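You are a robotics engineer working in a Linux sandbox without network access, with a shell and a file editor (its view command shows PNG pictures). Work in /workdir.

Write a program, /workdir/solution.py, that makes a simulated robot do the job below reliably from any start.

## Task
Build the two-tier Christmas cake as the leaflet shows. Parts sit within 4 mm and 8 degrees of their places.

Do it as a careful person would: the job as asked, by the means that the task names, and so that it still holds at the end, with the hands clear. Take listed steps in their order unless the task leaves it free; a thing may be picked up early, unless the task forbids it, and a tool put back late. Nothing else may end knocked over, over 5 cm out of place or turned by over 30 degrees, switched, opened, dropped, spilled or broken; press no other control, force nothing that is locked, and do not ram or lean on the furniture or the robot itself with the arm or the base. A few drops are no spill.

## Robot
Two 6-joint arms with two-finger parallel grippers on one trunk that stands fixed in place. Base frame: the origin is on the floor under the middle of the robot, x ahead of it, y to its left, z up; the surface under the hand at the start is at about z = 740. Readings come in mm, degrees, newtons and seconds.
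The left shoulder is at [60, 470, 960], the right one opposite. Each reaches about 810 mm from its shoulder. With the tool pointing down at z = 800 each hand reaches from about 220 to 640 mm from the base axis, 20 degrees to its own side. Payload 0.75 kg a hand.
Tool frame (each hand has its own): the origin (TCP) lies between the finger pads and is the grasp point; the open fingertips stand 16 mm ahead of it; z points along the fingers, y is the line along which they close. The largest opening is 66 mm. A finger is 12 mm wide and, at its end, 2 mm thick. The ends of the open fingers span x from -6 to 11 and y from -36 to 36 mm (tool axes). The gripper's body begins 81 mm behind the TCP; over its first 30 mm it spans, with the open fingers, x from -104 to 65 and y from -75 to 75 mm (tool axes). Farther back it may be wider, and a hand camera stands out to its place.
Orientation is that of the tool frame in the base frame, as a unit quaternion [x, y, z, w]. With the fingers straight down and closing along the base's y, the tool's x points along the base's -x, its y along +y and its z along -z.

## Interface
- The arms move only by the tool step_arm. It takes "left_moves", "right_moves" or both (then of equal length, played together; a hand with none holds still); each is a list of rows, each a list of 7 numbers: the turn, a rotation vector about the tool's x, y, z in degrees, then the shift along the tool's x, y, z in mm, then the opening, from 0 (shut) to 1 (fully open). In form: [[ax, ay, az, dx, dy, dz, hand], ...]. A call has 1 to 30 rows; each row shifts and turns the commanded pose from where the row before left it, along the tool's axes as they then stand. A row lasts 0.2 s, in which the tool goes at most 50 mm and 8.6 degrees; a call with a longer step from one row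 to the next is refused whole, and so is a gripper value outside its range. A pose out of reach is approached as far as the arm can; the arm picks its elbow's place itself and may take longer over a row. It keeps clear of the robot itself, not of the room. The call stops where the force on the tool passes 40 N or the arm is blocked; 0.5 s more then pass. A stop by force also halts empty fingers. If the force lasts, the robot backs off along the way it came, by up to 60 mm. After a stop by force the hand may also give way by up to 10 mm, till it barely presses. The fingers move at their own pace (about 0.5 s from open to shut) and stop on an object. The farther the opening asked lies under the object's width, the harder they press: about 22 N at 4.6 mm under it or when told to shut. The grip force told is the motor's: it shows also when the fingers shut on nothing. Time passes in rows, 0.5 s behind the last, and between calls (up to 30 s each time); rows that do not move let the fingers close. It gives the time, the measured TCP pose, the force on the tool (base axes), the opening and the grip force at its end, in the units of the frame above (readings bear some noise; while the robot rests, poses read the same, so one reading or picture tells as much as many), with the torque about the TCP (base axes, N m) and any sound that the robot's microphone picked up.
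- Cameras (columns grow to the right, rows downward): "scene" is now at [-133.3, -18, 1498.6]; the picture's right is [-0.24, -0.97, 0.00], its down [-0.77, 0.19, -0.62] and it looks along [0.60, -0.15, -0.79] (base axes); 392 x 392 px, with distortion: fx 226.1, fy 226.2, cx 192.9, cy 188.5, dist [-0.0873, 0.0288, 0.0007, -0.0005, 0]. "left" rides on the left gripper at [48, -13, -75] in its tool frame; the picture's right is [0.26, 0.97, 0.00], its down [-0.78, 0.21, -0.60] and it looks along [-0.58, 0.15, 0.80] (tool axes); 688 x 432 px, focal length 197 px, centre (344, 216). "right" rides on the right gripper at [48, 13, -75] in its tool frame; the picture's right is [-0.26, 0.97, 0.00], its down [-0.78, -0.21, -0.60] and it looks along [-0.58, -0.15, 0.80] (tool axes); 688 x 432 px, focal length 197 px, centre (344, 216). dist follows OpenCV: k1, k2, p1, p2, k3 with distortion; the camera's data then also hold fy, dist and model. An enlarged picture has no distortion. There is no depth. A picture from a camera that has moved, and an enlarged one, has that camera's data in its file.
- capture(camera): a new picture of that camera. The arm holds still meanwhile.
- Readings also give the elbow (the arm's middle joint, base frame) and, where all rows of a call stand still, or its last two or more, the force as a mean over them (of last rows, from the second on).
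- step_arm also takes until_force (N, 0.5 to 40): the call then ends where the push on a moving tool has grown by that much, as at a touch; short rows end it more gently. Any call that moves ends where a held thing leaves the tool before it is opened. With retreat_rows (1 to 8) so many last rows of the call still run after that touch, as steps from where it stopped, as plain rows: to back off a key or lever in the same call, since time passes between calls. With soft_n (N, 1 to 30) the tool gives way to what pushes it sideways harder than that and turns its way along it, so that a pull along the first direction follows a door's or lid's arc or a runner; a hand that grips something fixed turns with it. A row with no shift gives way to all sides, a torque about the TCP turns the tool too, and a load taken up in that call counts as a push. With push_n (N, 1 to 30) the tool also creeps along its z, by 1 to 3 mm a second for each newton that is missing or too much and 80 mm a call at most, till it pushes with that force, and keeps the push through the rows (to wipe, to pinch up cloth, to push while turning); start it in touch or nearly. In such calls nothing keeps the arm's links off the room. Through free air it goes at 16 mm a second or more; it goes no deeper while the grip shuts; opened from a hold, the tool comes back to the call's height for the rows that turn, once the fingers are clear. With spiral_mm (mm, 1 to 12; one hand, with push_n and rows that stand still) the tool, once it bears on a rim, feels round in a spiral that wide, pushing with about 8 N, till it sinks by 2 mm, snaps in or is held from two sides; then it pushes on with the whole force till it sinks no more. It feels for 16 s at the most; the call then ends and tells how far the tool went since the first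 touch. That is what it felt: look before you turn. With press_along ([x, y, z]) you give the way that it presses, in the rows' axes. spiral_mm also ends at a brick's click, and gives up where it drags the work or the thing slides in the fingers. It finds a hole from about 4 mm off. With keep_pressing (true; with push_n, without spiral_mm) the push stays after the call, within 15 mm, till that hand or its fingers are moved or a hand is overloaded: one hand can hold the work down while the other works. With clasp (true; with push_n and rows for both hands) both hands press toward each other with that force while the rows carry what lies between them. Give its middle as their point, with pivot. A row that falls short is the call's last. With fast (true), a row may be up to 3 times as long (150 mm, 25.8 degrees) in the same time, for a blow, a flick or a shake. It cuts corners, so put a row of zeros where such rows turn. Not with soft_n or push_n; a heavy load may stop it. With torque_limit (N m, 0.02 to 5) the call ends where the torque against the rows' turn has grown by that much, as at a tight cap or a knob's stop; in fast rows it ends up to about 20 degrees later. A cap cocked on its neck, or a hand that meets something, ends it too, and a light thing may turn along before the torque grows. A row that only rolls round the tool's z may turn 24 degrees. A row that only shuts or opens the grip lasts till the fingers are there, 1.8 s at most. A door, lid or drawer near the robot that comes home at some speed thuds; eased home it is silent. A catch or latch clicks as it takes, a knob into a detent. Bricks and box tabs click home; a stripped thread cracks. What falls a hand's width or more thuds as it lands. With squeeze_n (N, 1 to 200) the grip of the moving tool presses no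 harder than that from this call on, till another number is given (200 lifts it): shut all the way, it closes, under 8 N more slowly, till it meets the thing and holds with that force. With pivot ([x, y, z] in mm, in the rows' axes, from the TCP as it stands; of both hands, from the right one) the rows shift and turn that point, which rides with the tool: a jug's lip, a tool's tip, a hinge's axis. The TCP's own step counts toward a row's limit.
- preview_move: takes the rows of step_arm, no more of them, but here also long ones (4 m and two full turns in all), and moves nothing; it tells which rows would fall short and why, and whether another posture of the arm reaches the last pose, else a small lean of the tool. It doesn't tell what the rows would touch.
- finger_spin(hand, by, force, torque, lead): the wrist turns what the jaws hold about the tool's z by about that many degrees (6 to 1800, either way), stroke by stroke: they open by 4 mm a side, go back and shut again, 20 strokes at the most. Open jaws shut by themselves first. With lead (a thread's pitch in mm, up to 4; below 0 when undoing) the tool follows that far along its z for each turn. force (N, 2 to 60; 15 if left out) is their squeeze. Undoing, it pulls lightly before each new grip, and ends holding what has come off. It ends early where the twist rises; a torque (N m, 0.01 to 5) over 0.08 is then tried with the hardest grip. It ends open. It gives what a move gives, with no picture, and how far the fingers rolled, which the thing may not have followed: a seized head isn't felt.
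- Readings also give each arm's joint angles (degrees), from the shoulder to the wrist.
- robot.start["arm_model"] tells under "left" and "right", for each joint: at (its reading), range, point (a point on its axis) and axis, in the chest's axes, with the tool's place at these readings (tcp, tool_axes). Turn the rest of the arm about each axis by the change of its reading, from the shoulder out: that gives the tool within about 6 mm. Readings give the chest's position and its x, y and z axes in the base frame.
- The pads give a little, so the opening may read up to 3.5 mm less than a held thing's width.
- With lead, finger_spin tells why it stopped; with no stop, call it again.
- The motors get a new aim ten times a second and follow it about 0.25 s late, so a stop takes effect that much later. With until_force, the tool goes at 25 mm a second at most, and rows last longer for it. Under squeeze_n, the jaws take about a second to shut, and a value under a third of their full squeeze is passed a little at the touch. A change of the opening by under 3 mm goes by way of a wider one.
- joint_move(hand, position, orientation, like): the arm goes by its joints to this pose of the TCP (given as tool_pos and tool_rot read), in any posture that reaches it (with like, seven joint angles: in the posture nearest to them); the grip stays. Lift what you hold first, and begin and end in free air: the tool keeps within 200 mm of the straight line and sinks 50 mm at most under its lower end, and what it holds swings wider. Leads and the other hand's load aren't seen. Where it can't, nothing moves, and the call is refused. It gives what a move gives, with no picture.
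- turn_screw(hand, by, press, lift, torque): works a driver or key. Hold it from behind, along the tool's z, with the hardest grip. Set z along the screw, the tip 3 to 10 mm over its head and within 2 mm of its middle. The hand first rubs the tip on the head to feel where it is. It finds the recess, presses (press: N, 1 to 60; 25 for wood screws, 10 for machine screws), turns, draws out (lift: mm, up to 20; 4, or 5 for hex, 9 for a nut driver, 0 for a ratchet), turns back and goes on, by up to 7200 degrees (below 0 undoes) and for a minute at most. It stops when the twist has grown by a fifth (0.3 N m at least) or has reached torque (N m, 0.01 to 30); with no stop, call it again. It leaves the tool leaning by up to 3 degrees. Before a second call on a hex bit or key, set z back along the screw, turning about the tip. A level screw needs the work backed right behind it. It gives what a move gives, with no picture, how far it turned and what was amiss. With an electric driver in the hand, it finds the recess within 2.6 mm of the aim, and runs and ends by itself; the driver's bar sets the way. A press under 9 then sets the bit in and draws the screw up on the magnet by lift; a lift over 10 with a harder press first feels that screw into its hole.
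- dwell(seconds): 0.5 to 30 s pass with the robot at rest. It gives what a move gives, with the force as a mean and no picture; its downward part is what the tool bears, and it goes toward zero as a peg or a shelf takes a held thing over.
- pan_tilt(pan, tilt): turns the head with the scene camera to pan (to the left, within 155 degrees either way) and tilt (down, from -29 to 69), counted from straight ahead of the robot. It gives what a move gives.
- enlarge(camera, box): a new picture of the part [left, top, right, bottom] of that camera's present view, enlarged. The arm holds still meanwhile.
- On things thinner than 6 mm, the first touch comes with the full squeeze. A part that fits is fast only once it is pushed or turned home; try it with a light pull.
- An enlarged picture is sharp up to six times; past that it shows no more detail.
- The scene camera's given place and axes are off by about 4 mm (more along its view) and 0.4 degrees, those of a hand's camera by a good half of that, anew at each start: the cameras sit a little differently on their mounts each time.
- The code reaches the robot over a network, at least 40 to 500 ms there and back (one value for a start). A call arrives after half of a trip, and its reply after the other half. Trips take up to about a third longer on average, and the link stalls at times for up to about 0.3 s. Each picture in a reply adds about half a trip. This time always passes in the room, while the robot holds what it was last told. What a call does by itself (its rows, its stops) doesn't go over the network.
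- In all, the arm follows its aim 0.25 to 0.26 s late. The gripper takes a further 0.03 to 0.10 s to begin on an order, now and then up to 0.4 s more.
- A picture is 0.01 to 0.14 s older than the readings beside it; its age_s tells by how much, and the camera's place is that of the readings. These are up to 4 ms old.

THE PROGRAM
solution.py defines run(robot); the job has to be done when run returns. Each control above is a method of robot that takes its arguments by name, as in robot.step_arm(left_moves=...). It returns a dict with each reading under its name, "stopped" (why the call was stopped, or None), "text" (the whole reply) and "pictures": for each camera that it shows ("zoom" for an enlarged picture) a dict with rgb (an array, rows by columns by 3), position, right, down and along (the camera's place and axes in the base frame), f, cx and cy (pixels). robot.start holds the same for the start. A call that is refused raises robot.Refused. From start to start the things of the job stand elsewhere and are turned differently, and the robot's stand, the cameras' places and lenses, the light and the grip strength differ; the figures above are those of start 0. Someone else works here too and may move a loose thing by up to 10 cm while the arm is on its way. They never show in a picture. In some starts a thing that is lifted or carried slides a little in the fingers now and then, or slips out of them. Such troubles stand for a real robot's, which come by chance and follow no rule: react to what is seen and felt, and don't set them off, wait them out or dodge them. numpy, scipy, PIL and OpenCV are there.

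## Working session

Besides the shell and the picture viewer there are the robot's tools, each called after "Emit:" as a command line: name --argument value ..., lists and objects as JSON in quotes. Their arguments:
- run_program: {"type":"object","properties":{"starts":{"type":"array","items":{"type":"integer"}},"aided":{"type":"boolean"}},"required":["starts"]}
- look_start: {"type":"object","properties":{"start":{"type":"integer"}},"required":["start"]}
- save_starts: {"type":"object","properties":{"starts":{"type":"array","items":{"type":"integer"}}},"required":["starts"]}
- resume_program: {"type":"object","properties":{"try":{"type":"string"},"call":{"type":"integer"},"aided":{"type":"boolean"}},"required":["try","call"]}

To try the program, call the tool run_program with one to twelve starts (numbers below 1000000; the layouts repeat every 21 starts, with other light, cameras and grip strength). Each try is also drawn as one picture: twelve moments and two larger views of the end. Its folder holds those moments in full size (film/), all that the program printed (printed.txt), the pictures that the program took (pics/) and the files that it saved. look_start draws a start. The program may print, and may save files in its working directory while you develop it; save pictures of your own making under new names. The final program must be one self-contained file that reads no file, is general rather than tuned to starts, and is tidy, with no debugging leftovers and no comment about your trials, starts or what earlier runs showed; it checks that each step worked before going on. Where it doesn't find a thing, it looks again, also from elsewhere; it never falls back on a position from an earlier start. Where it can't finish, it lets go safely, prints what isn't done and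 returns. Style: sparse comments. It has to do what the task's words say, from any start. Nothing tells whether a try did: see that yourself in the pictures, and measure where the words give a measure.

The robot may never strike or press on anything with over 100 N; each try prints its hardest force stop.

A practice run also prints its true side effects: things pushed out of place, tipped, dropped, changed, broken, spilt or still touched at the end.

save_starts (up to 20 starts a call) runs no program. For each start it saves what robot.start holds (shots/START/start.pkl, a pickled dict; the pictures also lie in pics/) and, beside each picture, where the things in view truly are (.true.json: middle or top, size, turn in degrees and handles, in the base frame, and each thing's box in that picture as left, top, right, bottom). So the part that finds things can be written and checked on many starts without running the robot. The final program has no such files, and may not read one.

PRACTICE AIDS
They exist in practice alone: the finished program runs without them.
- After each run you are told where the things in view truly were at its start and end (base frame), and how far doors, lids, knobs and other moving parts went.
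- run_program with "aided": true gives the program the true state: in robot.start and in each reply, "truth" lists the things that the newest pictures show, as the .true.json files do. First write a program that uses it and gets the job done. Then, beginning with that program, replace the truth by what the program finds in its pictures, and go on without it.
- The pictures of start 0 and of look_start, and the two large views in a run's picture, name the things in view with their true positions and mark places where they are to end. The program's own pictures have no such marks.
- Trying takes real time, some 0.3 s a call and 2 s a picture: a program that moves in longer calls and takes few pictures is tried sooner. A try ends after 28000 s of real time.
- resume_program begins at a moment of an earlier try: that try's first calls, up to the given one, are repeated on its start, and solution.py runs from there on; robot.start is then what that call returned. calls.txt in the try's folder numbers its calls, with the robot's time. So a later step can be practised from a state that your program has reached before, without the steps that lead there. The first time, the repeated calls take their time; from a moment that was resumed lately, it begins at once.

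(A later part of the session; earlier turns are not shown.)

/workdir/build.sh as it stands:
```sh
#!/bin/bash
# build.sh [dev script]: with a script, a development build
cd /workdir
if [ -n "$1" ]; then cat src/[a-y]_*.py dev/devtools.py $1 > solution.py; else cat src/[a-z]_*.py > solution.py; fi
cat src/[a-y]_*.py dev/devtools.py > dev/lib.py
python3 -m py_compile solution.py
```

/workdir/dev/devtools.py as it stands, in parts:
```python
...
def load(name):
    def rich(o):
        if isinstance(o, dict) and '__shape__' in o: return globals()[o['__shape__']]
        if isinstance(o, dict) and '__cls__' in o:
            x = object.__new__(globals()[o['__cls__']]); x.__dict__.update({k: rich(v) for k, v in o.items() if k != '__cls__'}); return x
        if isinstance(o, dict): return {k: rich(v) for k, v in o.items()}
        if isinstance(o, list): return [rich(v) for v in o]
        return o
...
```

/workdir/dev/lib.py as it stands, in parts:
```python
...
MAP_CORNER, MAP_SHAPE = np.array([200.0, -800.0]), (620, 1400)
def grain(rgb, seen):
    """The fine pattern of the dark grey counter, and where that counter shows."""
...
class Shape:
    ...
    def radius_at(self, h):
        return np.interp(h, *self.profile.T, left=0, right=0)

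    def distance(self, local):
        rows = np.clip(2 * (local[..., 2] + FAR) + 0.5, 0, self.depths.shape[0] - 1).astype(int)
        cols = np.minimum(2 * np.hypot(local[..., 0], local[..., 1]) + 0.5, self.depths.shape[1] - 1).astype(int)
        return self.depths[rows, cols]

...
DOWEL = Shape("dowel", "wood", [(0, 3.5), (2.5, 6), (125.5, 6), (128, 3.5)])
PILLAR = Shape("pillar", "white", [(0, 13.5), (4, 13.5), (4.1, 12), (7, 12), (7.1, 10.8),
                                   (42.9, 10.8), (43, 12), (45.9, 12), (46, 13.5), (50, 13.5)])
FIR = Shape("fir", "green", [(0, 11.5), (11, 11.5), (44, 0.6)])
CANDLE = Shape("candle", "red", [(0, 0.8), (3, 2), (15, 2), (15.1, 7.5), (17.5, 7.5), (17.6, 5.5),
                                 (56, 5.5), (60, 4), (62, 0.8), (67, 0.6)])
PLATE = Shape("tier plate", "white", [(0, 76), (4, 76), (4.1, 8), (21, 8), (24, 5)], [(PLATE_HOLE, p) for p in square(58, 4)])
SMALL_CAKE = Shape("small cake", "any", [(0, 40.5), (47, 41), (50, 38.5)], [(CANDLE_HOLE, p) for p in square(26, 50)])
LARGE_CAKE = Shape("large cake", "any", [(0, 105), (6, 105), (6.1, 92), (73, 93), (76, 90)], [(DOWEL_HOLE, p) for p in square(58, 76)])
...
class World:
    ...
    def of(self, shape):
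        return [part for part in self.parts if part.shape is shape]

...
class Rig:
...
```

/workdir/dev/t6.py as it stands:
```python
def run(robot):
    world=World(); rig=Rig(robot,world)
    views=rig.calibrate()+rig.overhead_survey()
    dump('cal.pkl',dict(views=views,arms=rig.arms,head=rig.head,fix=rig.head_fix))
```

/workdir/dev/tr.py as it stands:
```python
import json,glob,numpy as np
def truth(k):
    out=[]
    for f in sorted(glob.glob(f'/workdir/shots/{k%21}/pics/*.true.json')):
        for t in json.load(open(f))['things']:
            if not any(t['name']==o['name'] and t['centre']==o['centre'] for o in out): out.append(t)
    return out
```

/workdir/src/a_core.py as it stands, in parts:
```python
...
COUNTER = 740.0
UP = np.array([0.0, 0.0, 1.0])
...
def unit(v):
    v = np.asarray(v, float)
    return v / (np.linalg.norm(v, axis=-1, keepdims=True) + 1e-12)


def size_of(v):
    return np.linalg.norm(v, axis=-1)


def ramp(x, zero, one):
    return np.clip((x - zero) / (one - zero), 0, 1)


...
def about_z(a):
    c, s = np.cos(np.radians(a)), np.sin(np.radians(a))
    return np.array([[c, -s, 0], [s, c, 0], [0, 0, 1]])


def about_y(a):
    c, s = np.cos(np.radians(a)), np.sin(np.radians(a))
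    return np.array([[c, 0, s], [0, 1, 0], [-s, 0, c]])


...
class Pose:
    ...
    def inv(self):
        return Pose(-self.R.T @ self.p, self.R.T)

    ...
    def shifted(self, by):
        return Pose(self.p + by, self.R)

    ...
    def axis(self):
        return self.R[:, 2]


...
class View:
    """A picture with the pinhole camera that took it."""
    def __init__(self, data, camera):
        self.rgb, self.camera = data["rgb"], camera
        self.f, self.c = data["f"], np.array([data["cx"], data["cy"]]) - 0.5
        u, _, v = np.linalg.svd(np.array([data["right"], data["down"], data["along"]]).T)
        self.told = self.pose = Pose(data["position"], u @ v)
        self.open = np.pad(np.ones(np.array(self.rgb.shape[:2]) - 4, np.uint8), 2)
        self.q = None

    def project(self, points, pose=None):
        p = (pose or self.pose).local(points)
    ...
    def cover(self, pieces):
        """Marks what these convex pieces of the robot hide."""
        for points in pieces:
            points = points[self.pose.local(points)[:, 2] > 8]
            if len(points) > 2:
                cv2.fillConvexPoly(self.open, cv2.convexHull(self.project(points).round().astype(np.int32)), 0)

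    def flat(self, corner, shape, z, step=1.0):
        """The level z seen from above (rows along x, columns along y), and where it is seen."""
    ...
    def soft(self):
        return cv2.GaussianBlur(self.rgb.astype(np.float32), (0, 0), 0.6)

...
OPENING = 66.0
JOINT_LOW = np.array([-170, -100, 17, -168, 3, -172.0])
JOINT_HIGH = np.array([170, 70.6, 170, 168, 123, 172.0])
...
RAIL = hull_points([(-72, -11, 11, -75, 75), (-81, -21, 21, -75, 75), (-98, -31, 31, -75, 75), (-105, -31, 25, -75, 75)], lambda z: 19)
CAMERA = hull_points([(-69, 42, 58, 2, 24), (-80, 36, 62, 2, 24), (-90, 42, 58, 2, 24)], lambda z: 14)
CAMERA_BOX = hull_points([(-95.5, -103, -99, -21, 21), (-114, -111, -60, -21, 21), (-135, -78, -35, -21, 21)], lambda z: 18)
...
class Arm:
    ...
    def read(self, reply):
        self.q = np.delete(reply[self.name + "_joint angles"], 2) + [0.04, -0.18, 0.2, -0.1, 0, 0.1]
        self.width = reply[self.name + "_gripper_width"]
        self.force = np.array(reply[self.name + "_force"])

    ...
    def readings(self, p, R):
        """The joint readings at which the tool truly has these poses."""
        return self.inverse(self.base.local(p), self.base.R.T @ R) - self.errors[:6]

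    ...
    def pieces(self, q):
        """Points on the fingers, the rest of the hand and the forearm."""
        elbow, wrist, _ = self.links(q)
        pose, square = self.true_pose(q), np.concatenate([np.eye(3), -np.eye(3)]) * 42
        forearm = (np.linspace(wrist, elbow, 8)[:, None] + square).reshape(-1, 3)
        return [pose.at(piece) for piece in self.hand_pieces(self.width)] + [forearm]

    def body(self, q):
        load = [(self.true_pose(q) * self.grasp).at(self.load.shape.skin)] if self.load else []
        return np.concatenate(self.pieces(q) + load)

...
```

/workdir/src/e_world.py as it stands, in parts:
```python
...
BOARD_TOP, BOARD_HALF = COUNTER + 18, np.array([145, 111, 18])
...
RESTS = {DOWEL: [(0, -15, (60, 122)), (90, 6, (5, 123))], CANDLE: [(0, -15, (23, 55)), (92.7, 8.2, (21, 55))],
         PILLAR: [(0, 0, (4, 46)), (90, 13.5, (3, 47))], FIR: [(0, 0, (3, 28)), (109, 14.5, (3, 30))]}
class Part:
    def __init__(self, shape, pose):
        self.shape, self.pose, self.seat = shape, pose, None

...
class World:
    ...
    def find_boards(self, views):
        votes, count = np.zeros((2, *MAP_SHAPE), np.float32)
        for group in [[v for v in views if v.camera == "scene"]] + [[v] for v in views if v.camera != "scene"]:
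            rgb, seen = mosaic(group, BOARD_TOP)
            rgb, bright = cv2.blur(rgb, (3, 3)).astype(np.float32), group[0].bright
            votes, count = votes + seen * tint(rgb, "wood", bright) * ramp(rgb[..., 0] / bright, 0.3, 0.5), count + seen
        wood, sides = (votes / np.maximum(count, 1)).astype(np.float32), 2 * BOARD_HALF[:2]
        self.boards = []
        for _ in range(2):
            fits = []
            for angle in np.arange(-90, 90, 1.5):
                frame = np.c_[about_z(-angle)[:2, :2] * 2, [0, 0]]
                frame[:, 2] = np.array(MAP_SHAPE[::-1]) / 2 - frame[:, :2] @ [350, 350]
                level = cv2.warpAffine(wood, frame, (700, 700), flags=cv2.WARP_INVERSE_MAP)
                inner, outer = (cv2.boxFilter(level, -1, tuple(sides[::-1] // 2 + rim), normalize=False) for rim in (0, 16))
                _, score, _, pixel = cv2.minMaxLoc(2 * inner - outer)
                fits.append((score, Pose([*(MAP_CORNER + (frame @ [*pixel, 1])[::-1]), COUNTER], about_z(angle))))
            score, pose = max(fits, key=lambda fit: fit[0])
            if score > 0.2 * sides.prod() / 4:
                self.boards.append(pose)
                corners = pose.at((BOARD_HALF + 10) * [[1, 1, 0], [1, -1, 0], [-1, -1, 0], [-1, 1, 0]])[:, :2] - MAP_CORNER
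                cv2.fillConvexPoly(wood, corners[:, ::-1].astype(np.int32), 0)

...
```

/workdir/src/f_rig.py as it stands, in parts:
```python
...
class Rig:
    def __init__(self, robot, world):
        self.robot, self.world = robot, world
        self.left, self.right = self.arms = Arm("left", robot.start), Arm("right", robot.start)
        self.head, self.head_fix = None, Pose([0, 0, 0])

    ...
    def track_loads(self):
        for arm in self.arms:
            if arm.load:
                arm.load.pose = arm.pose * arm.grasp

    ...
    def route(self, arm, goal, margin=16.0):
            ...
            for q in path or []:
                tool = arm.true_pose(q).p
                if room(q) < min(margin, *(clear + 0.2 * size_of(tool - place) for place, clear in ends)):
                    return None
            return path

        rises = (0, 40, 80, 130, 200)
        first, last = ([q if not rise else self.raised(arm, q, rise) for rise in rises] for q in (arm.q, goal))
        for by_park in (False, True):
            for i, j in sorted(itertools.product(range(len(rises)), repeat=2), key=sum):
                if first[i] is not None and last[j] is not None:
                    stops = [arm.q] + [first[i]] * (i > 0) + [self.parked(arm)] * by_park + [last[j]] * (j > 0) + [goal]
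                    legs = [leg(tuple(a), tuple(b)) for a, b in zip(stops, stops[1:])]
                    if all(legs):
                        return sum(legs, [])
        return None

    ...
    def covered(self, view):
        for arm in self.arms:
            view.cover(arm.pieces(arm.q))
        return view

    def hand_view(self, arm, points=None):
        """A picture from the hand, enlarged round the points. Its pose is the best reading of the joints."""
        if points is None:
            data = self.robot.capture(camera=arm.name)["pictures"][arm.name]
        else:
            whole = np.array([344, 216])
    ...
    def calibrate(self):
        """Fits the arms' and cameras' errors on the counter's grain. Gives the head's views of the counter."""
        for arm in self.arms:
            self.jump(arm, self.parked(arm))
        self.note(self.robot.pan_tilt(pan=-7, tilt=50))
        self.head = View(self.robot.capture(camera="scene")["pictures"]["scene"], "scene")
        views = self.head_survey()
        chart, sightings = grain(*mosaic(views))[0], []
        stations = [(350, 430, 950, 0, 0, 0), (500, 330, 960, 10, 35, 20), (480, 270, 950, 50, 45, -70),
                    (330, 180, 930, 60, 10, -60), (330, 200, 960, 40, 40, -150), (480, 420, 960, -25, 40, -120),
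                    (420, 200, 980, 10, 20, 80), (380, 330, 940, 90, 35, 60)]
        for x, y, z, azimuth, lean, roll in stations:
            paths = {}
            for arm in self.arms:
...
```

```bash
cd /workdir && python3 - <<'E'
s=open('src/a_core.py').read()
s=s.replace("        self.q = None\n\n    def project","        self.q, self.gains = None, np.ones(3, np.float32)\n\n    def project")
s=s.replace("return cv2.GaussianBlur(self.rgb.astype(np.float32), (0, 0), 0.6)","return cv2.GaussianBlur(self.rgb * self.gains, (0, 0), 0.6)")
open('src/a_core.py','w').write(s)
s=open('src/e_world.py').read()
s=s.replace("rgb, bright = cv2.blur(rgb, (3, 3)).astype(np.float32), group[0].bright","rgb, bright = cv2.blur(rgb, (3, 3)) * group[0].gains, group[0].bright")
open('src/e_world.py','w').write(s)
s=open('src/f_rig.py').read()
s=s.replace('''            view.cover(arm.pieces(arm.q))
        return view
''','''            view.cover(arm.pieces(arm.q))
        if view.camera not in self.gains:
            rgb, seen = view.flat(MAP_CORNER + 100, (400, 1200), COUNTER)
            grey = np.median(rgb[grain(rgb, seen)[1] > 0], 0) + 1
            self.gains[view.camera] = np.nan_to_num((grey[1] / grey) ** 0.7, nan=1).astype(np.float32)
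        view.gains = self.gains[view.camera]
        return view
''').replace("self.head, self.head_fix = None, Pose([0, 0, 0])","self.head, self.head_fix, self.gains = None, Pose([0, 0, 0]), {}")
s=s.replace('self.head = View(self.robot.capture(camera="scene")["pictures"]["scene"], "scene")','self.head = self.covered(View(self.robot.capture(camera="scene")["pictures"]["scene"], "scene"))')
s=s.replace("for by_park in (False, True):","for by_park in (False, True)[:2 - level]:")
open('src/f_rig.py','w').write(s)
s=open('dev/devtools.py').read()
s=s.replace("x.__dict__.update({k: rich(v)","x.__dict__.update({'gains':np.ones(3,np.float32)} if o['__cls__']=='View' else {}); x.__dict__.update({k: rich(v)")
open('dev/devtools.py','w').write(s)
E
cat > src/g_plan.py <<'E'


# ---------------------------------------------------------------- choosing grasps and ways

PAD, TIP = np.array([3.5, 0, 7]), np.array([4, 0, 11])
SPINS, QUARTERS = np.arange(0, 360, 10), np.arange(0, 360, 90)
MEETING = Pose([370, 0, 910])
HOVER = 9.0
# The point of the fingers, its height on the part, the part's width there, the leans from its axis, a cost.
PINCHES = {
    DOWEL: [(point, h, 12, leans, cost + (h < 70)) for h in (45, 60, 75, 90, 105, 117)
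            for point, leans, cost in ((PAD, (30, 45, 60), 0), (PAD, (15, 75, 90), 0.7), (TIP, (75, 90), 2))],
    PILLAR: [(PAD, 17, 21.5, (30, 38), 0.5), (PAD, 20, 21.5, (45, 52), 0), (PAD, 25, 21.5, (60, 75, 90), 0),
             (PAD, 32, 21.5, (60, 75, 90), 0.5), (TIP, 20, 21.5, (45, 52), 1.5), (TIP, 47, 27, (0, 15, 30, 45), 3)],
    FIR: [(PAD, 13, 23, (0, 10, 20, 30, 40, 48, 55, 62, 70, 80, 90), 0), (TIP, 9, 23, (48, 55, 62, 70), 1),
          (TIP, 21, 19, (0, 10, 20, 30, 40, 50, 60, 70, 80), 2.5), (TIP, 28, 14, (0, 10, 20, 30, 40, 50, 60, 70, 80), 4)],
    CANDLE: [(point, h, 11, leans, cost) for h in (28, 38, 48, 54)
             for point, leans, cost in ((PAD, (15, 30, 45, 60), 0), (PAD, (0, 75, 90), 0.7), (TIP, (75, 90), 2))],
    PLATE: [(PAD, 15.5, 16, (0,), 0), (PAD, 16.5, 16, (10, 20), 0.3), (PAD, 17, 16, (30,), 1)],
}


class Grasp:
    """A part's pose in the tool's frame, the openings to take and to leave it, and the tool's way to it."""

    def __init__(self, shape, pose, point, width, cost=0.0):
        self.shape, self.pose, self.point, self.width, self.cost = shape, pose, point, width, cost
        local = pose.local(point)
        widest = 2 * max(shape.radius_at(np.arange(local[2], shape.length)).max(initial=0), width / 2)
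        self.wide, self.loose = min(widest + 14, OPENING), min(widest + 6, OPENING)
        skin = pose.at(shape.skin)
        self.way = [UP * (skin[np.abs(skin[:, 0] - point[0]) < 22, 2].min(initial=0) - 36)]
        self.way_out = [np.zeros(3)]
        if shape is SMALL_CAKE:
            ahead = unit(UP - pose.axis * pose.axis[2]) * 14
            self.way, self.way_out = [ahead + pose.axis * 62, ahead], [ahead]

    def at(self, pose):
        return Grasp(self.shape, pose, self.point, self.width)


@functools.cache
def grasps_of(shape):
    def grasp(point, local, width, lean, cost, spin):
        R = about_y(180 - lean).T @ about_z(spin)
        return Grasp(shape, Pose(point - about_y(180 - lean).T @ local, R), point, width, cost)

    if shape is SMALL_CAKE:
        # Wider than the jaws open, it is wedged where the fingers part toward their roots.
        return [grasp(np.array([-29, 0, -55]), [-6, 0, 38], OPENING, -48, 0, spin) for spin in SPINS]
    grasps = [grasp(point, [0, 0, height], width, lean * side, cost + (side < 0) * 0.8, spin)
              for point, height, width, leans, cost in PINCHES[shape] for lean in leans for side in (1, -1)[:1 + (lean > 0)]
              for spin in (SPINS if shape is PLATE else [0])]
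    body = np.concatenate([RAIL, CAMERA, CAMERA * [1, -1, 1], CAMERA_BOX])
    return [g for g in grasps if shape.distance(g.pose.local(body)).min() > 10]


def strain(q):
    """A cost of postures near the joints' ends and singular places; infinite beyond."""
    cost = (2 * ramp(q[..., 4], 28, 3) ** 2 + ramp(q[..., 4], 105, 123) + 1.5 * ramp(q[..., 2], 40, 17) ** 2
            + ramp(q[..., 1], 60, 70) + 2 * ramp(np.abs(q[..., 3]), 60, 168) + ramp(np.abs(q[..., 5]), 130, 172))
    return np.where(np.all((q > JOINT_LOW) & (q < JOINT_HIGH), -1), cost, np.inf)


def tool_poses(pose, grasps, spins):
    """Places and axes of the tool, for each grasp and each spin about the part's axis."""
    spun = pose.R @ np.array([about_z(spin) for spin in spins])
    inverse = [grasp.pose.inv() for grasp in grasps]
    return (pose.p + np.einsum("sij,gj->gsi", spun, np.array([i.p for i in inverse])),
            spun @ np.array([i.R for i in inverse])[:, None])


class Seat:
    """Where a part belongs: at height z over a point of its hosts. It slides on over the last `entry` mm."""

    def __init__(self, shape, hosts, point, z, entry):
        self.shape, self.hosts, self.point, self.z, self.entry = shape, hosts, point, z, entry
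        self.part = None

    @property
    def pose(self):
        places = np.array([host.pose.at(self.point) for host in self.hosts])
        middle = places.mean(0)
        ways = places - middle if len(places) > 1 else self.hosts[0].pose.R.T[:1]
        yaw = np.degrees(np.angle(((ways[:, 0] + 1j * ways[:, 1]) ** 4).sum())) / 4
        return Pose([*middle[:2], self.z], about_z(yaw))


Hold = namedtuple("Hold", "cost arm grasp pose tool", defaults=[np.inf, None, None, None, None])
Way = namedtuple("Way", "cost kind hold taker", defaults=[np.inf, None, None, None])


def cheapest(options, nothing):
    return min(options, key=lambda option: option.cost, default=nothing)


def holds(world, arm, part, pose, grasps, rise, taking=False):
    """For each grasp, the best way for the arm to take or leave the part at this pose."""
    spins = SPINS if not part.shape.marks else [0] if taking else QUARTERS
    p, R = tool_poses(pose, grasps, spins)
    ways = np.array([grasp.way if taking else grasp.way_out for grasp in grasps])
    stops = [p] + [p + np.einsum("gsij,gj->gsi", R, way) for way in np.moveaxis(ways, 1, 0) if way.any()]
    q = arm.readings(np.array(stops + [p + UP * rise]), R)
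    slant = np.abs(R[..., 2, 1])
    cost = (strain(q[0]) + strain(q[1:]).max(0) / 2 + 8 * slant
            + np.where((np.abs(q - q[0]).max((0, -1)) < 45) & (slant < 0.25), 0, np.inf))
    found = []
    for i, grasp in enumerate(grasps):
        ok = np.flatnonzero(np.isfinite(cost[i]))
        if len(ok):
            hand = arm.hand(grasp.wide if taking else grasp.loose) @ R[i, ok].transpose(0, 2, 1)
            points = np.concatenate([hand + stop[i, ok, None] for stop in stops], 1)
            room = world.room(points, part, flats=2.5).min(1)
            cost[i, ok] += np.where(room > 0.5, 9 * ramp(room, 13, 0) ** 2, np.inf)
        best = np.argmin(cost[i])
        found.append(Hold(cost[i, best], arm, grasp, pose.spun(spins[best]), Pose(p[i, best], R[i, best])))
    return found


class Planner:
    """Finds how a part gets to a seat: straight, from hand to hand, or set down and taken up anew."""

    def __init__(self, rig, seat):
        self.rig, self.world, self.seat, self.shape = rig, rig.world, seat, seat.shape
        self.grasps = grasps_of(self.shape)
        self.blank = Part(self.shape, MEETING)
        self.direct = {arm: self.to_seat(arm, self.blank, self.grasps) for arm in rig.arms}

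    def to_seat(self, arm, part, grasps):
        drops = {0: 0, 3: 2, 6: 5} if self.shape is FIR else {0: 0}
        found = [[hold._replace(cost=hold.cost + cost) for hold in
                  holds(self.world, arm, part, self.seat.pose.shifted(UP * drop), grasps, self.seat.entry + HOVER + 5)]
                 for drop, cost in drops.items()]
        return [cheapest(options, None) for options in zip(*found)]

    def takes(self, arm, part, pose):
        """The best hold on a part for each grasp; a lying part with like ends may be taken either way."""
        poses = [pose]
        if self.shape in (DOWEL, PILLAR) and abs(pose.axis[2]) < 0.5:
            poses.append(pose * Pose([0, 0, self.shape.length], about_y(180)))
        found = [holds(self.world, arm, part, pose, self.grasps, 30, taking=True) for pose in poses]
        return [cheapest(options, None) for options in zip(*found)]

    def rests(self, lying):
        """Free places to set the part down, within reach of both arms."""
        reach = self.shape.length / 2 * lying + 18
        xy = np.mgrid[310:520:6, -200:220:6].reshape(2, -1).T.astype(float)
        ring = xy[:, None] + [about_z(a)[:2, 0] * reach for a in range(0, 360, 30)]
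        ground = self.world.ground(xy)
        level = (self.world.ground(ring.reshape(-1, 2)).reshape(len(xy), -1) == ground[:, None]).all(1) & (ground <= BOARD_TOP)
        others = [part.skin[:, :2] for part in self.world.parts if all(part is not arm.load for arm in self.rig.arms)]
        room = cKDTree(np.concatenate(others)).query(xy)[0] - reach
        edge = (self.world.ground((2 * ring - xy[:, None]).reshape(-1, 2)).reshape(len(xy), -1) < ground[:, None]).any(1)
        far = np.max([size_of(xy - arm.shoulder[:2]) for arm in self.rig.arms], 0)
        score, poses = np.minimum(room, 50) + 20 * edge - 0.25 * far, []
        tilt, rise, _ = RESTS[self.shape][lying]
        for i in np.argsort(-score):
            if len(poses) < 8 and level[i] and room[i] > 6 and all(size_of(xy[i] - pose.p[:2]) > 55 for pose in poses):
                for R in [about_z(yaw) @ about_y(tilt) for yaw in (range(0, 360, 90) if lying else [0])]:
                    poses.append(Pose([*(xy[i] - R[:2, 2] * self.shape.length / 2), ground[i] + rise], R))
        return poses

    @functools.cached_property
    def relays(self):
        """Places to set the part down, each with the cost from there on."""
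        places = []
        for lying in () if self.shape.marks else (1,) if self.shape in (DOWEL, CANDLE) else (0, 1):
            for pose in self.rests(lying):
                cost = min((take.cost + take.grasp.cost + put.cost for arm in self.rig.arms if self.can_seat(arm)
                            for take, put in zip(self.takes(arm, self.blank, pose), self.direct[arm])), default=np.inf)
                places.append((cost + 4 + 6 * lying, pose))
        return sorted((place for place in places if np.isfinite(place[0])), key=lambda place: place[0])

    def can_seat(self, arm):
        return np.isfinite(cheapest(self.direct[arm], None).cost)

    def meeting(self, arm, grasp):
        """The cheapest way to hand the part over in the air."""
        def stances(arm, grasp):
            p, R = tool_poses(MEETING, [grasp], SPINS)
            cost = strain(arm.readings(p[0], R[0])) + 3 * (1 - arm.side * unit(R[0, :, :2, 2])[:, 1])
            return [Hold(cost[i], arm, grasp, MEETING.spun(SPINS[i]), Pose(p[0, i], R[0, i])) for i in np.argsort(cost)[:4:3]]

        other, best = self.rig.other(arm), Way()
        givers = [(give, cKDTree(give.tool.at(arm.hand(grasp.wide)))) for give in stances(arm, grasp)]
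        for put in sorted(self.direct[other], key=lambda put: put.cost + put.grasp.cost):
            base = put.cost + put.grasp.cost + 3
            if base < best.cost and abs(put.grasp.pose.local(put.grasp.point)[2] - grasp.pose.local(grasp.point)[2]) > 19:
                for (give, tree), take in itertools.product(givers, stances(other, put.grasp)):
                    gap = tree.query(take.tool.at(other.hand(put.grasp.wide)), distance_upper_bound=30)[0].min()
                    cost = base + (give.cost + take.cost) / 2 + 9 * ramp(gap, 22, 6) ** 2
                    if gap > 7 and cost < best.cost:
                        best = Way(cost, "hand over", give, take)
        return best

    def ways(self, arm, part, grasps, direct, enough=4.0):
        """For each grasp of this arm, the best way on."""
        ways = [Way(put.cost, "seat", put) for put in direct]
        if cheapest(ways, Way()).cost > enough and self.shape in (DOWEL, CANDLE):
            ways = [cheapest([way, self.meeting(arm, grasp)], None) for way, grasp in zip(ways, grasps)]
        for onward, pose in self.relays if cheapest(ways, Way()).cost > enough + 6 * (self.shape in (DOWEL, CANDLE)) else []:
            if onward < cheapest(ways, Way()).cost + 3:
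                puts = holds(self.world, arm, part, pose, grasps, 30)
                ways = [cheapest([way, Way(put.cost + onward, "set down", put)], None) for way, put in zip(ways, puts)]
        return ways

    def way_on(self, arm):
        return self.ways(arm, arm.load, [arm.grasp], self.to_seat(arm, arm.load, [arm.grasp]))[0]

    def pick(self, parts):
        """The best part to fetch, and the hold on it."""
        options = []
        for arm, part in itertools.product(self.rig.arms, parts):
            options += [(take.cost + take.grasp.cost + 4 * part.misses, part, take, put)
                        for take, put in zip(self.takes(arm, part, part.pose), self.direct[arm]) if np.isfinite(take.cost)]
        best = min(((cost + put.cost, part, take) for cost, part, take, put in options), key=lambda o: o[0], default=(np.inf,))
        for arm in self.rig.arms:
            for cost, part, take, put in sorted((o for o in options if o[2].arm is arm), key=lambda o: o[0]):
                if cost + 4 < best[0]:
                    onward = self.onward(arm, take.grasp)
                    best = min(best, (cost + onward, part, take), key=lambda o: o[0])
        return best

    @functools.cache
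    def onward(self, arm, grasp):
        return self.ways(arm, self.blank, [grasp], [self.direct[arm][self.grasps.index(grasp)]])[0].cost
E
sed -i 's/self.shape, self.pose, self.seat = shape, pose, None/self.shape, self.pose, self.seat, self.misses = shape, pose, None, 0/' src/e_world.py
sed -i 's/(self.true_pose(q) \* self.grasp)/(self.true_pose(q) * self.grasp.pose)/' src/a_core.py; sed -i 's/arm.pose \* arm.grasp$/arm.pose * arm.grasp.pose/' src/f_rig.py
./build.sh dev/t6.py; cat dev/t4.py | head -30; python3 - <<'E'
import json,glob
for k in (0,1,2,3):
    for f in glob.glob(f'/workdir/shots/{k}/pics/*.true.json'):
        print(k,f[-16:],sorted(set(t['name'] for t in json.load(open(f))['things'])))
E
```

```text
def run(robot):
    rig=Rig(robot); t0=time.time()
    rig.calibrate(); L,R=rig.arms
    dump('cal.pkl',dict(survey=rig.survey,arms=rig.arms,head=rig.head,fix=rig.head_fix,chart=rig.chart))
    rig.travel(L,rig.parked(L))
    shots=[]
    def settle(arm,g,n=2,step=6):
        for i in range(n):
            rig.glide(arm,g,step); v=rig.hand_view(arm); arm.learn(.5)
        print('   err',arm.pose.p-g.p)
    def look(tag,c,span=200):
        shots.append((tag,rig.head_view(c,span),rig.hand_view(R),R.pose)); print(tag,R.width,R.force,R.pose.p)
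    c=np.array([295.3,-124.5,740])
    az,lean=0,48
    Rt=tool_axes(az,lean,True); f=about_z(az)[:,0]
    K=np.array([-29,0,-55])
    def at(d,h=38): return Pose(c+f*d+UP*h-Rt@K,Rt)
    print(R.joints_for(at(20)),R.joints_for(at(20,180)))
    rig.travel(R,R.joints_for(at(20,180)))
    settle(R,at(20,65),2,12); look('over',c+UP*30)
    settle(R,at(20),1,4); look('at',c+UP*30)
    settle(R,at(6),1,3); look('d6',c+UP*30)
    settle(R,at(-5),1,3); look('d-5',c+UP*30)
    rig.set_grip(R,0); rig.play({R:[R.aim]*3}); look('shut',c+UP*30)
    rig.glide(R,at(0,100),5); look('up',c+UP*70)
    rig.glide(R,at(0,120).shifted([30,-60,0]),12); rig.glide(R,at(0,100),12); look('moved',c+UP*70)
    rig.note(robot.dwell(seconds=20)); look('waited',c+UP*70)
    settle(R,at(0,50),1); rig.glide(R,at(0,37),3); rig.set_grip(R,66); look('down',c+UP*30)
    rig.glide(R,at(20)); rig.glide(R,at(20,150),10); look('away',c+UP*30)
    dump('shots.pkl',shots)
0 _scene.true.json ['cake candle', 'cake dowel', 'cake pillar', 'large iced cake', 'sugar fir']
0 _right.true.json ['cake candle', 'cake dowel', 'cake pillar', 'large iced cake', 'sugar fir']
0 0_left.true.json ['cake candle', 'cake dowel', 'cake pillar', 'large iced cake', 'sugar fir']
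1 _scene.true.json ['cake candle', 'cake dowel', 'cake pillar', 'large iced cake', 'sugar fir']
1 _right.true.json ['cake candle', 'cake dowel', 'cake pillar', 'large iced cake', 'sugar fir']
1 0_left.true.json ['cake candle', 'cake dowel', 'cake pillar', 'large iced cake', 'sugar fir']
2 _scene.true.json ['cake candle', 'cake dowel', 'cake pillar', 'large iced cake', 'sugar fir']
2 _right.true.json ['cake candle', 'cake dowel', 'cake pillar', 'large iced cake', 'sugar fir']
2 0_left.true.json ['cake candle', 'cake dowel', 'cake pillar', 'large iced cake', 'sugar fir']
3 _scene.true.json ['cake candle', 'cake dowel', 'cake pillar', 'large iced cake', 'sugar fir']
3 _right.true.json ['cake candle', 'cake dowel', 'cake pillar', 'large iced cake', 'sugar fir']
3 0_left.true.json ['cake candle', 'cake dowel', 'cake pillar', 'large iced cake', 'sugar fir']
```

```bash
cd /workdir/dev; cat > sim.py <<'E'
from lib import *
from tr import truth
import pickle,sys,os,types
DEPTH=63
st=pickle.load(open('../shots/0/start.pkl','rb'))
def world_of(k):
    if os.path.exists(f'w{k}.pkl'):
        w=load(f'w{k}.pkl')['world']
        for p in w.parts: p.misses=0
        return w
    w=World(); T=truth(k)
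    for t in T:
        s={'large':LARGE_CAKE,'dowel':DOWEL,'pillar':PILLAR,'fir':FIR,'candle':CANDLE}[[n for n in ('large','dowel','pillar','fir','candle') if n in t['name']][0]]
        R=about_z(t['yaw']+(45 if s is LARGE_CAKE else -90))@about_y(t['tilt'] if t['tilt']>20 else 0)
        w.parts.append(Part(s,Pose(np.array(t['centre'])-R[:,2]*s.length/2,R)))
    c=w.of(CANDLE); w.parts.append(Part(CANDLE,c[2].pose.shifted(c[1].pose.p-c[0].pose.p)))
    d=np.mean([p.pose.p for p in w.of(DOWEL)],0); w.boards=[Pose([d[0]-105,d[1],740])]
    return w
def desc(h):
    g=h.grasp; loc=g.pose.local(g.point); ax=g.pose.axis
    return '%s h%.0f l%.0f c%.1f'%(h.arm.name[0].upper(),loc[2],np.degrees(np.arctan2(-ax[0],-ax[2]))*-1,h.cost)
def simulate(k,only=None):
    w=world_of(k); rig=Rig(types.SimpleNamespace(start=st),w); cake=w.of(LARGE_CAKE)[0]
    def fill(seats):
        out=[]
        for seat in sorted(seats,key=lambda s:-size_of(s.pose.p[:2]-rig.right.shoulder[:2])):
            loose=[p for p in w.of(seat.shape) if p.seat is None]; t=time.time()
            if not loose or (only and seat.shape.name not in only):
                part=loose[0] if loose else Part(seat.shape,seat.pose); part.pose=seat.pose; part.seat=seat; seat.part=part
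                if not loose: w.parts.append(part)
                continue
            line=''
            for leg in range(4):
                P=Planner(rig,seat); best=P.pick(loose)
                if not np.isfinite(best[0]): line+=' NONE'; part=loose[0]; break
                _,part,take=best; arm=take.arm; line+=' [%.1f] take%s %s'%(best[0],'(ly)' if part.tilt>20 else '',desc(take))
                arm.load,arm.grasp=part,take.grasp; part.pose=MEETING.shifted([0,0,200])
                way=P.way_on(arm)
                if way.kind=='hand over':
                    line+=' hand(%.1f) '%way.cost; arm.load=None; arm=way.taker.arm; arm.load,arm.grasp=part,way.taker.grasp; way=P.way_on(arm)
                arm.load=None
                if way.kind is None: line+=' STUCK'; break
                line+=' %s %s'%(way.kind,desc(way.hold) if way.kind=='seat' else way.hold.pose.p.round()); part.pose=way.hold.pose
                if way.kind=='seat': line+=' +%.0f'%(way.hold.pose.p[2]-seat.z) if seat.shape is FIR else ''; break
            part.pose=seat.pose; part.seat=seat; seat.part=part
            print(k,seat.shape.name,line,'%.0fs'%(time.time()-t),flush=True)
        return [s.part for s in seats]
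    dowels=fill([Seat(DOWEL,[cake],m.p,816-DEPTH,DEPTH) for _,m in LARGE_CAKE.marks])
    fill([Seat(PILLAR,[d],UP*128,816,128-DEPTH) for d in dowels])
    plate,=fill([Seat(PLATE,dowels,UP*128,866,15)])
    small,=fill([Seat(SMALL_CAKE,[plate],UP*24,870,20)])
    fill([Seat(FIR,[d],UP*128,870,11) for d in dowels])
    fill([Seat(CANDLE,[small],m.p,905,15) for _,m in SMALL_CAKE.marks])
if __name__=='__main__':
    for k in sys.argv[1].split(','): simulate(int(k),sys.argv[2].split(',') if len(sys.argv)>2 else None)
E
(python3 fp.py 0 015; python3 fp.py 13 015;python3 fp.py 16 015) >/dev/null & (python3 fp.py 10 015; python3 fp.py 14 015; python3 fp.py 19 015) >/dev/null; wait; (timeout 500 python3 sim.py 0 > /tmp/o1 2>&1) & timeout 500 python3 sim.py 13 >/tmp/o2 2>&1; wait; cat /tmp/o1 /tmp/o2
```

```text
0 dowel  [0.0] take R h105 l-45 c0.0 seat R h105 l-45 c0.0 2s
0 dowel  [0.0] take R h105 l-45 c0.0 seat R h105 l-45 c0.0 1s
0 dowel  [0.0] take L h90 l-45 c0.0 seat L h90 l-45 c0.0 1s
0 dowel  [2.1] take L h105 l-60 c0.0 seat L h105 l-60 c2.1 0s
0 pillar  [1.0] take L h25 l-60 c0.1 seat L h25 l-60 c0.8 0s
0 pillar  [4.4] take L h20 l-45 c0.0 set down [472.   4. 758.] [0.3] take R h20 l-45 c0.0 seat R h20 l-45 c0.3 1s
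0 pillar  [1.1] take(ly) L h20 l-45 c0.8 seat L h20 l-45 c0.3 0s
0 pillar  [5.2] take L h17 l-30 c0.4 set down [472.   4. 758.] [0.3] take R h20 l-45 c0.0 seat R h20 l-45 c0.3 2s
0 tier plate  [0.0] take R h16 l-0 c0.0 seat R h16 l-0 c0.0 1s
0 small cake  [0.5] take R h38 l48 c0.0 seat R h38 l48 c0.5 0s
0 fir  [10.4] take L h28 l-70 c1.0 seat L h28 l-70 c5.4 +0 7s
0 fir  [7.8] take L h13 l-0 c0.5 set down [412.  58. 758.] [3.1] take R h21 l-20 c0.0 seat R h21 l-20 c0.6 +0 4s
0 fir  [4.2] take L h28 l-40 c0.0 seat L h28 l-40 c0.2 +0 1s
0 fir  [16.7] take(ly) L h13 l-62 c7.4 set down [412. 160. 758.] [4.7] take R h21 l-40 c0.9 seat R h21 l-40 c1.2 +0 8s
0 candle  [0.0] take R h38 l-15 c0.0 seat R h38 l-15 c0.0 1s
0 candle  [0.0] take R h38 l-15 c0.0 seat R h38 l-15 c0.0 1s
0 candle  [0.1] take R h38 l-30 c0.1 seat R h38 l-30 c0.0 1s
0 candle  [0.2] take R h48 l-45 c0.2 seat R h48 l-45 c0.0 0s
13 dowel  [0.0] take R h105 l-45 c0.0 seat R h105 l-45 c0.0 1s
13 dowel  [0.5] take R h117 l-60 c0.4 seat R h117 l-60 c0.0 1s
13 dowel  [0.5] take L h117 l-60 c0.2 seat L h117 l-60 c0.3 0s
13 dowel  [5.1] take L h60 l-60 c0.4 hand(3.7)  seat R h117 l-45 c0.0 2s
13 pillar  [2.4] take R h17 l-30 c0.0 seat R h17 l-30 c1.9 0s
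13 pillar  [0.9] take(ly) R h20 l-45 c0.6 seat R h20 l-45 c0.3 0s
13 pillar  [2.0] take L h32 l-60 c0.6 seat L h32 l-60 c0.8 0s
13 pillar  NONE 0s
13 tier plate  [0.0] take R h16 l-0 c0.0 seat R h16 l-0 c0.0 0s
13 small cake  [5.3] take R h38 l48 c3.0 seat R h38 l48 c2.3 0s
13 fir  [19.7] take L h13 l-0 c0.1 set down [310.  -2. 740.] [15.4] take R h28 l-20 c0.0 seat R h28 l-20 c11.4 +6 7s
13 fir  [8.1] take R h28 l-50 c1.5 seat R h28 l-50 c2.6 +0 3s
13 fir  [4.5] take L h21 l-60 c0.9 seat L h21 l-60 c1.1 +0 1s
13 fir  [14.3] take L h28 l-60 c3.0 set down [310.  58. 740.] [3.1] take R h21 l-20 c0.0 seat R h21 l-20 c0.6 +0 3s
13 candle  [0.0] take R h54 l-30 c0.0 seat R h54 l-30 c0.0 1s
13 candle  [0.0] take R h38 l-15 c0.0 seat R h38 l-15 c0.0 1s
13 candle  [0.1] take R h38 l-30 c0.1 seat R h38 l-30 c0.0 1s
13 candle  [0.3] take R h54 l-45 c0.3 seat R h54 l-45 c0.0 0s
```

```bash
cd /workdir/dev; (timeout 560 python3 sim.py 1,2,3,4,5,6,7,8,9,10 > /tmp/o1 2>&1) & timeout 560 python3 sim.py 11,12,14,15,16,17,18,19,20 >/tmp/o2 2>&1; wait; cat > flt.py <<'E'
import sys,re
for l in sys.stdin:
    m=[float(x) for x in re.findall(r'\[([0-9.]+)\]',l)]
    if 'NONE' in l or 'STUCK' in l or 'Error' in l or (m and max(m)>float(sys.argv[1])): print(l.rstrip().replace('l-','l+'))
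E
cat /tmp/o1 /tmp/o2 | python3 flt.py 12; wc -l /tmp/o1 /tmp/o2
```

```text
3 fir  [15.5] take R h28 l+20 c0.0 seat R h28 l+20 c11.5 +6 5s
5 fir  [15.4] take R h28 l+20 c0.0 seat R h28 l+20 c11.4 +6 4s
6 fir  [13.3] take R h28 l+50 c8.2 seat R h28 l+50 c1.2 +0 1s
8 fir  [15.4] take R h28 l+20 c0.0 seat R h28 l+20 c11.4 +6 4s
11 fir  [15.6] take(ly) L h13 l+62 c6.4 set down [418. 160. 758.] [4.6] take R h21 l+40 c1.2 seat R h21 l+40 c0.9 +0 4s
16 fir  [15.4] take R h28 l+20 c0.0 seat R h28 l+20 c11.4 +6 7s
16 fir  NONE 1s
18 fir  [15.3] take R h28 l10 c0.0 seat R h28 l10 c10.5 +3 4s
  166 /tmp/o1
  150 /tmp/o2
  316 total
```

```bash
cd /workdir; python3 - <<'E'
s=open('src/g_plan.py').read()
s=s.replace('''        local = pose.local(point)
        widest = 2 * max(shape.radius_at(np.arange(local[2], shape.length)).max(initial=0), width / 2)
        self.wide, self.loose = min(widest + 14, OPENING), min(widest + 6, OPENING)
''','''        heights, self.height = np.arange(0, shape.length), pose.local(point)[2]
        x, _, z = pose.at(np.outer(heights, UP)).T
        between, above = (np.abs(x - point[0]) < 14 - 0.4 * z) & (z < 15), heights > self.height
        self.wide, self.loose = (min(2 * shape.radius_at(heights[where]).max(initial=width / 2) + play, OPENING)
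                                 for where, play in ((between, 9 if point is TIP else 14), (between | above, 6)))
''')
s=s.replace("abs(put.grasp.pose.local(put.grasp.point)[2] - grasp.pose.local(grasp.point)[2]) > 19","abs(put.grasp.height - grasp.height) > 19")
s=s.replace("(slant < 0.25)","(slant < 0.55)")
s=s.replace("(TIP, 20, 21.5, (45, 52), 1.5), (TIP, 47","(TIP, 22, 21.5, (45, 52, 60, 75, 90), 1.5), (TIP, 47")
s=s.replace("(TIP, 9, 23, (48, 55, 62, 70), 1),","(TIP, 9, 23, (48, 55, 62, 70, 85), 1),\n          (TIP, 6, 23, (100, 115, 130, 145), 1),")
s=s.replace("(TIP, (75, 90), 2))],\n    PLATE","(TIP, (75, 90, 110, 130), 2))],\n    PLATE")
s=s.replace("(TIP, (75, 90), 2))],\n    PILLAR","(TIP, (50, 75, 90), 2))],\n    PILLAR")
open('src/g_plan.py','w').write(s)
E
./build.sh dev/t6.py; cd dev; (python3 sim.py 13 pillar,fir; python3 sim.py 0 fir) > /tmp/o1 & python3 sim.py 16,11 pillar,fir > /tmp/o2; wait; cat /tmp/o1 /tmp/o2 | python3 flt.py 6
```

```text
13 pillar  [13.9] take(ly) L h22 l+60 c7.9 set down [310.  58. 740.] [0.3] take R h20 l+45 c0.0 seat R h20 l+45 c0.3 2s
13 fir  [19.2] take L h13 l+0 c0.1 set down [310.  -2. 740.] [14.9] take R h28 l10 c0.0 seat R h28 l10 c10.1 +3 10s
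13 fir  [8.5] take R h28 l+50 c1.5 seat R h28 l+50 c3.0 +0 4s
13 fir  [14.3] take L h28 l+60 c3.0 set down [310.  58. 740.] [3.1] take R h21 l+20 c0.0 seat R h21 l+20 c0.6 +0 4s
0 fir  [10.6] take L h13 l+0 c0.1 set down [412.  -2. 758.] [6.0] take R h13 l+0 c0.3 seat R h13 l+0 c5.7 +0 12s
0 fir  [7.8] take L h13 l+0 c0.5 set down [412.  58. 758.] [3.1] take R h21 l+20 c0.0 seat R h21 l+20 c0.6 +0 4s
0 fir  [16.5] take(ly) L h13 l+62 c7.4 set down [412. 160. 758.] [4.5] take R h21 l+40 c0.9 seat R h21 l+40 c1.1 +0 6s
16 pillar  [10.2] take(ly) L h22 l45 c3.5 set down [502.  -8. 758.] [0.3] take R h20 l+45 c0.0 seat R h20 l+45 c0.3 2s
16 fir  [14.9] take R h28 l10 c0.0 seat R h28 l10 c10.1 +3 7s
16 fir  [6.2] take(ly) R h9 l+70 c0.0 seat R h9 l+70 c5.2 +3 4s
16 fir  [21.2] take(ly) L h6 l+145 c0.4 set down [310. -65. 754.] [8.0] take(ly) R h9 l+70 c0.9 seat R h9 l+70 c6.1 +0 5s
11 fir  [9.5] take R h28 l+10 c0.0 seat R h28 l+10 c5.5 +0 5s
11 fir  [15.3] take(ly) L h9 l+70 c3.4 set down [418. 160. 758.] [4.5] take R h21 l+40 c1.2 seat R h21 l+40 c0.8 +0 4s
```

```bash
cd /workdir; ls src; wc -l src/*; sed -n 1,45p src/g_plan.py; sed -n 1,40p runs/012*/calls.txt | cut -c1-220 | tail -8
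```

```text
a_core.py
b_calib.py
d_shapes.py
e_world.py
f_rig.py
g_plan.py
  321 src/a_core.py
   94 src/b_calib.py
  151 src/d_shapes.py
  249 src/e_world.py
  262 src/f_rig.py
  229 src/g_plan.py
 1306 total


# ---------------------------------------------------------------- choosing grasps and ways

PAD, TIP = np.array([3.5, 0, 7]), np.array([4, 0, 11])
SPINS, QUARTERS = np.arange(0, 360, 10), np.arange(0, 360, 90)
MEETING = Pose([370, 0, 910])
HOVER = 9.0
# The point of the fingers, its height on the part, the part's width there, the leans from its axis, a cost.
PINCHES = {
    DOWEL: [(point, h, 12, leans, cost + (h < 70)) for h in (45, 60, 75, 90, 105, 117)
            for point, leans, cost in ((PAD, (30, 45, 60), 0), (PAD, (15, 75, 90), 0.7), (TIP, (50, 75, 90), 2))],
    PILLAR: [(PAD, 17, 21.5, (30, 38), 0.5), (PAD, 20, 21.5, (45, 52), 0), (PAD, 25, 21.5, (60, 75, 90), 0),
             (PAD, 32, 21.5, (60, 75, 90), 0.5), (TIP, 22, 21.5, (45, 52, 60, 75, 90), 1.5), (TIP, 47, 27, (0, 15, 30, 45), 3)],
    FIR: [(PAD, 13, 23, (0, 10, 20, 30, 40, 48, 55, 62, 70, 80, 90), 0), (TIP, 9, 23, (48, 55, 62, 70, 85), 1),
          (TIP, 6, 23, (100, 115, 130, 145), 1),
          (TIP, 21, 19, (0, 10, 20, 30, 40, 50, 60, 70, 80), 2.5), (TIP, 28, 14, (0, 10, 20, 30, 40, 50, 60, 70, 80), 4)],
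    CANDLE: [(point, h, 11, leans, cost) for h in (28, 38, 48, 54)
             for point, leans, cost in ((PAD, (15, 30, 45, 60), 0), (PAD, (0, 75, 90), 0.7), (TIP, (75, 90, 110, 130), 2))],
    PLATE: [(PAD, 15.5, 16, (0,), 0), (PAD, 16.5, 16, (10, 20), 0.3), (PAD, 17, 16, (30,), 1)],
}


class Grasp:
    """A part's pose in the tool's frame, the openings to take and to leave it, and the tool's way to it."""

    def __init__(self, shape, pose, point, width, cost=0.0):
        self.shape, self.pose, self.point, self.width, self.cost = shape, pose, point, width, cost
        heights, self.height = np.arange(0, shape.length), pose.local(point)[2]
        x, _, z = pose.at(np.outer(heights, UP)).T
        between, above = (np.abs(x - point[0]) < 14 - 0.4 * z) & (z < 15), heights > self.height
        self.wide, self.loose = (min(2 * shape.radius_at(heights[where]).max(initial=width / 2) + play, OPENING)
                                 for where, play in ((between, 9 if point is TIP else 14), (between | above, 6)))
        skin = pose.at(shape.skin)
        self.way = [UP * (skin[np.abs(skin[:, 0] - point[0]) < 22, 2].min(initial=0) - 36)]
        self.way_out = [np.zeros(3)]
        if shape is SMALL_CAKE:
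            ahead = unit(UP - pose.axis * pose.axis[2]) * 14
            self.way, self.way_out = [ahead + pose.axis * 62, ahead], [ahead]

    def at(self, pose):
        return Grasp(self.shape, pose, self.point, self.width)


@functools.cache
33 61.4 s capture
34 67.0 s step_arm
35 67.4 s capture
36 69.2 s capture
37 75.5 s step_arm
38 79.3 s step_arm
39 79.8 s enlarge
40 80.4 s enlarge
```

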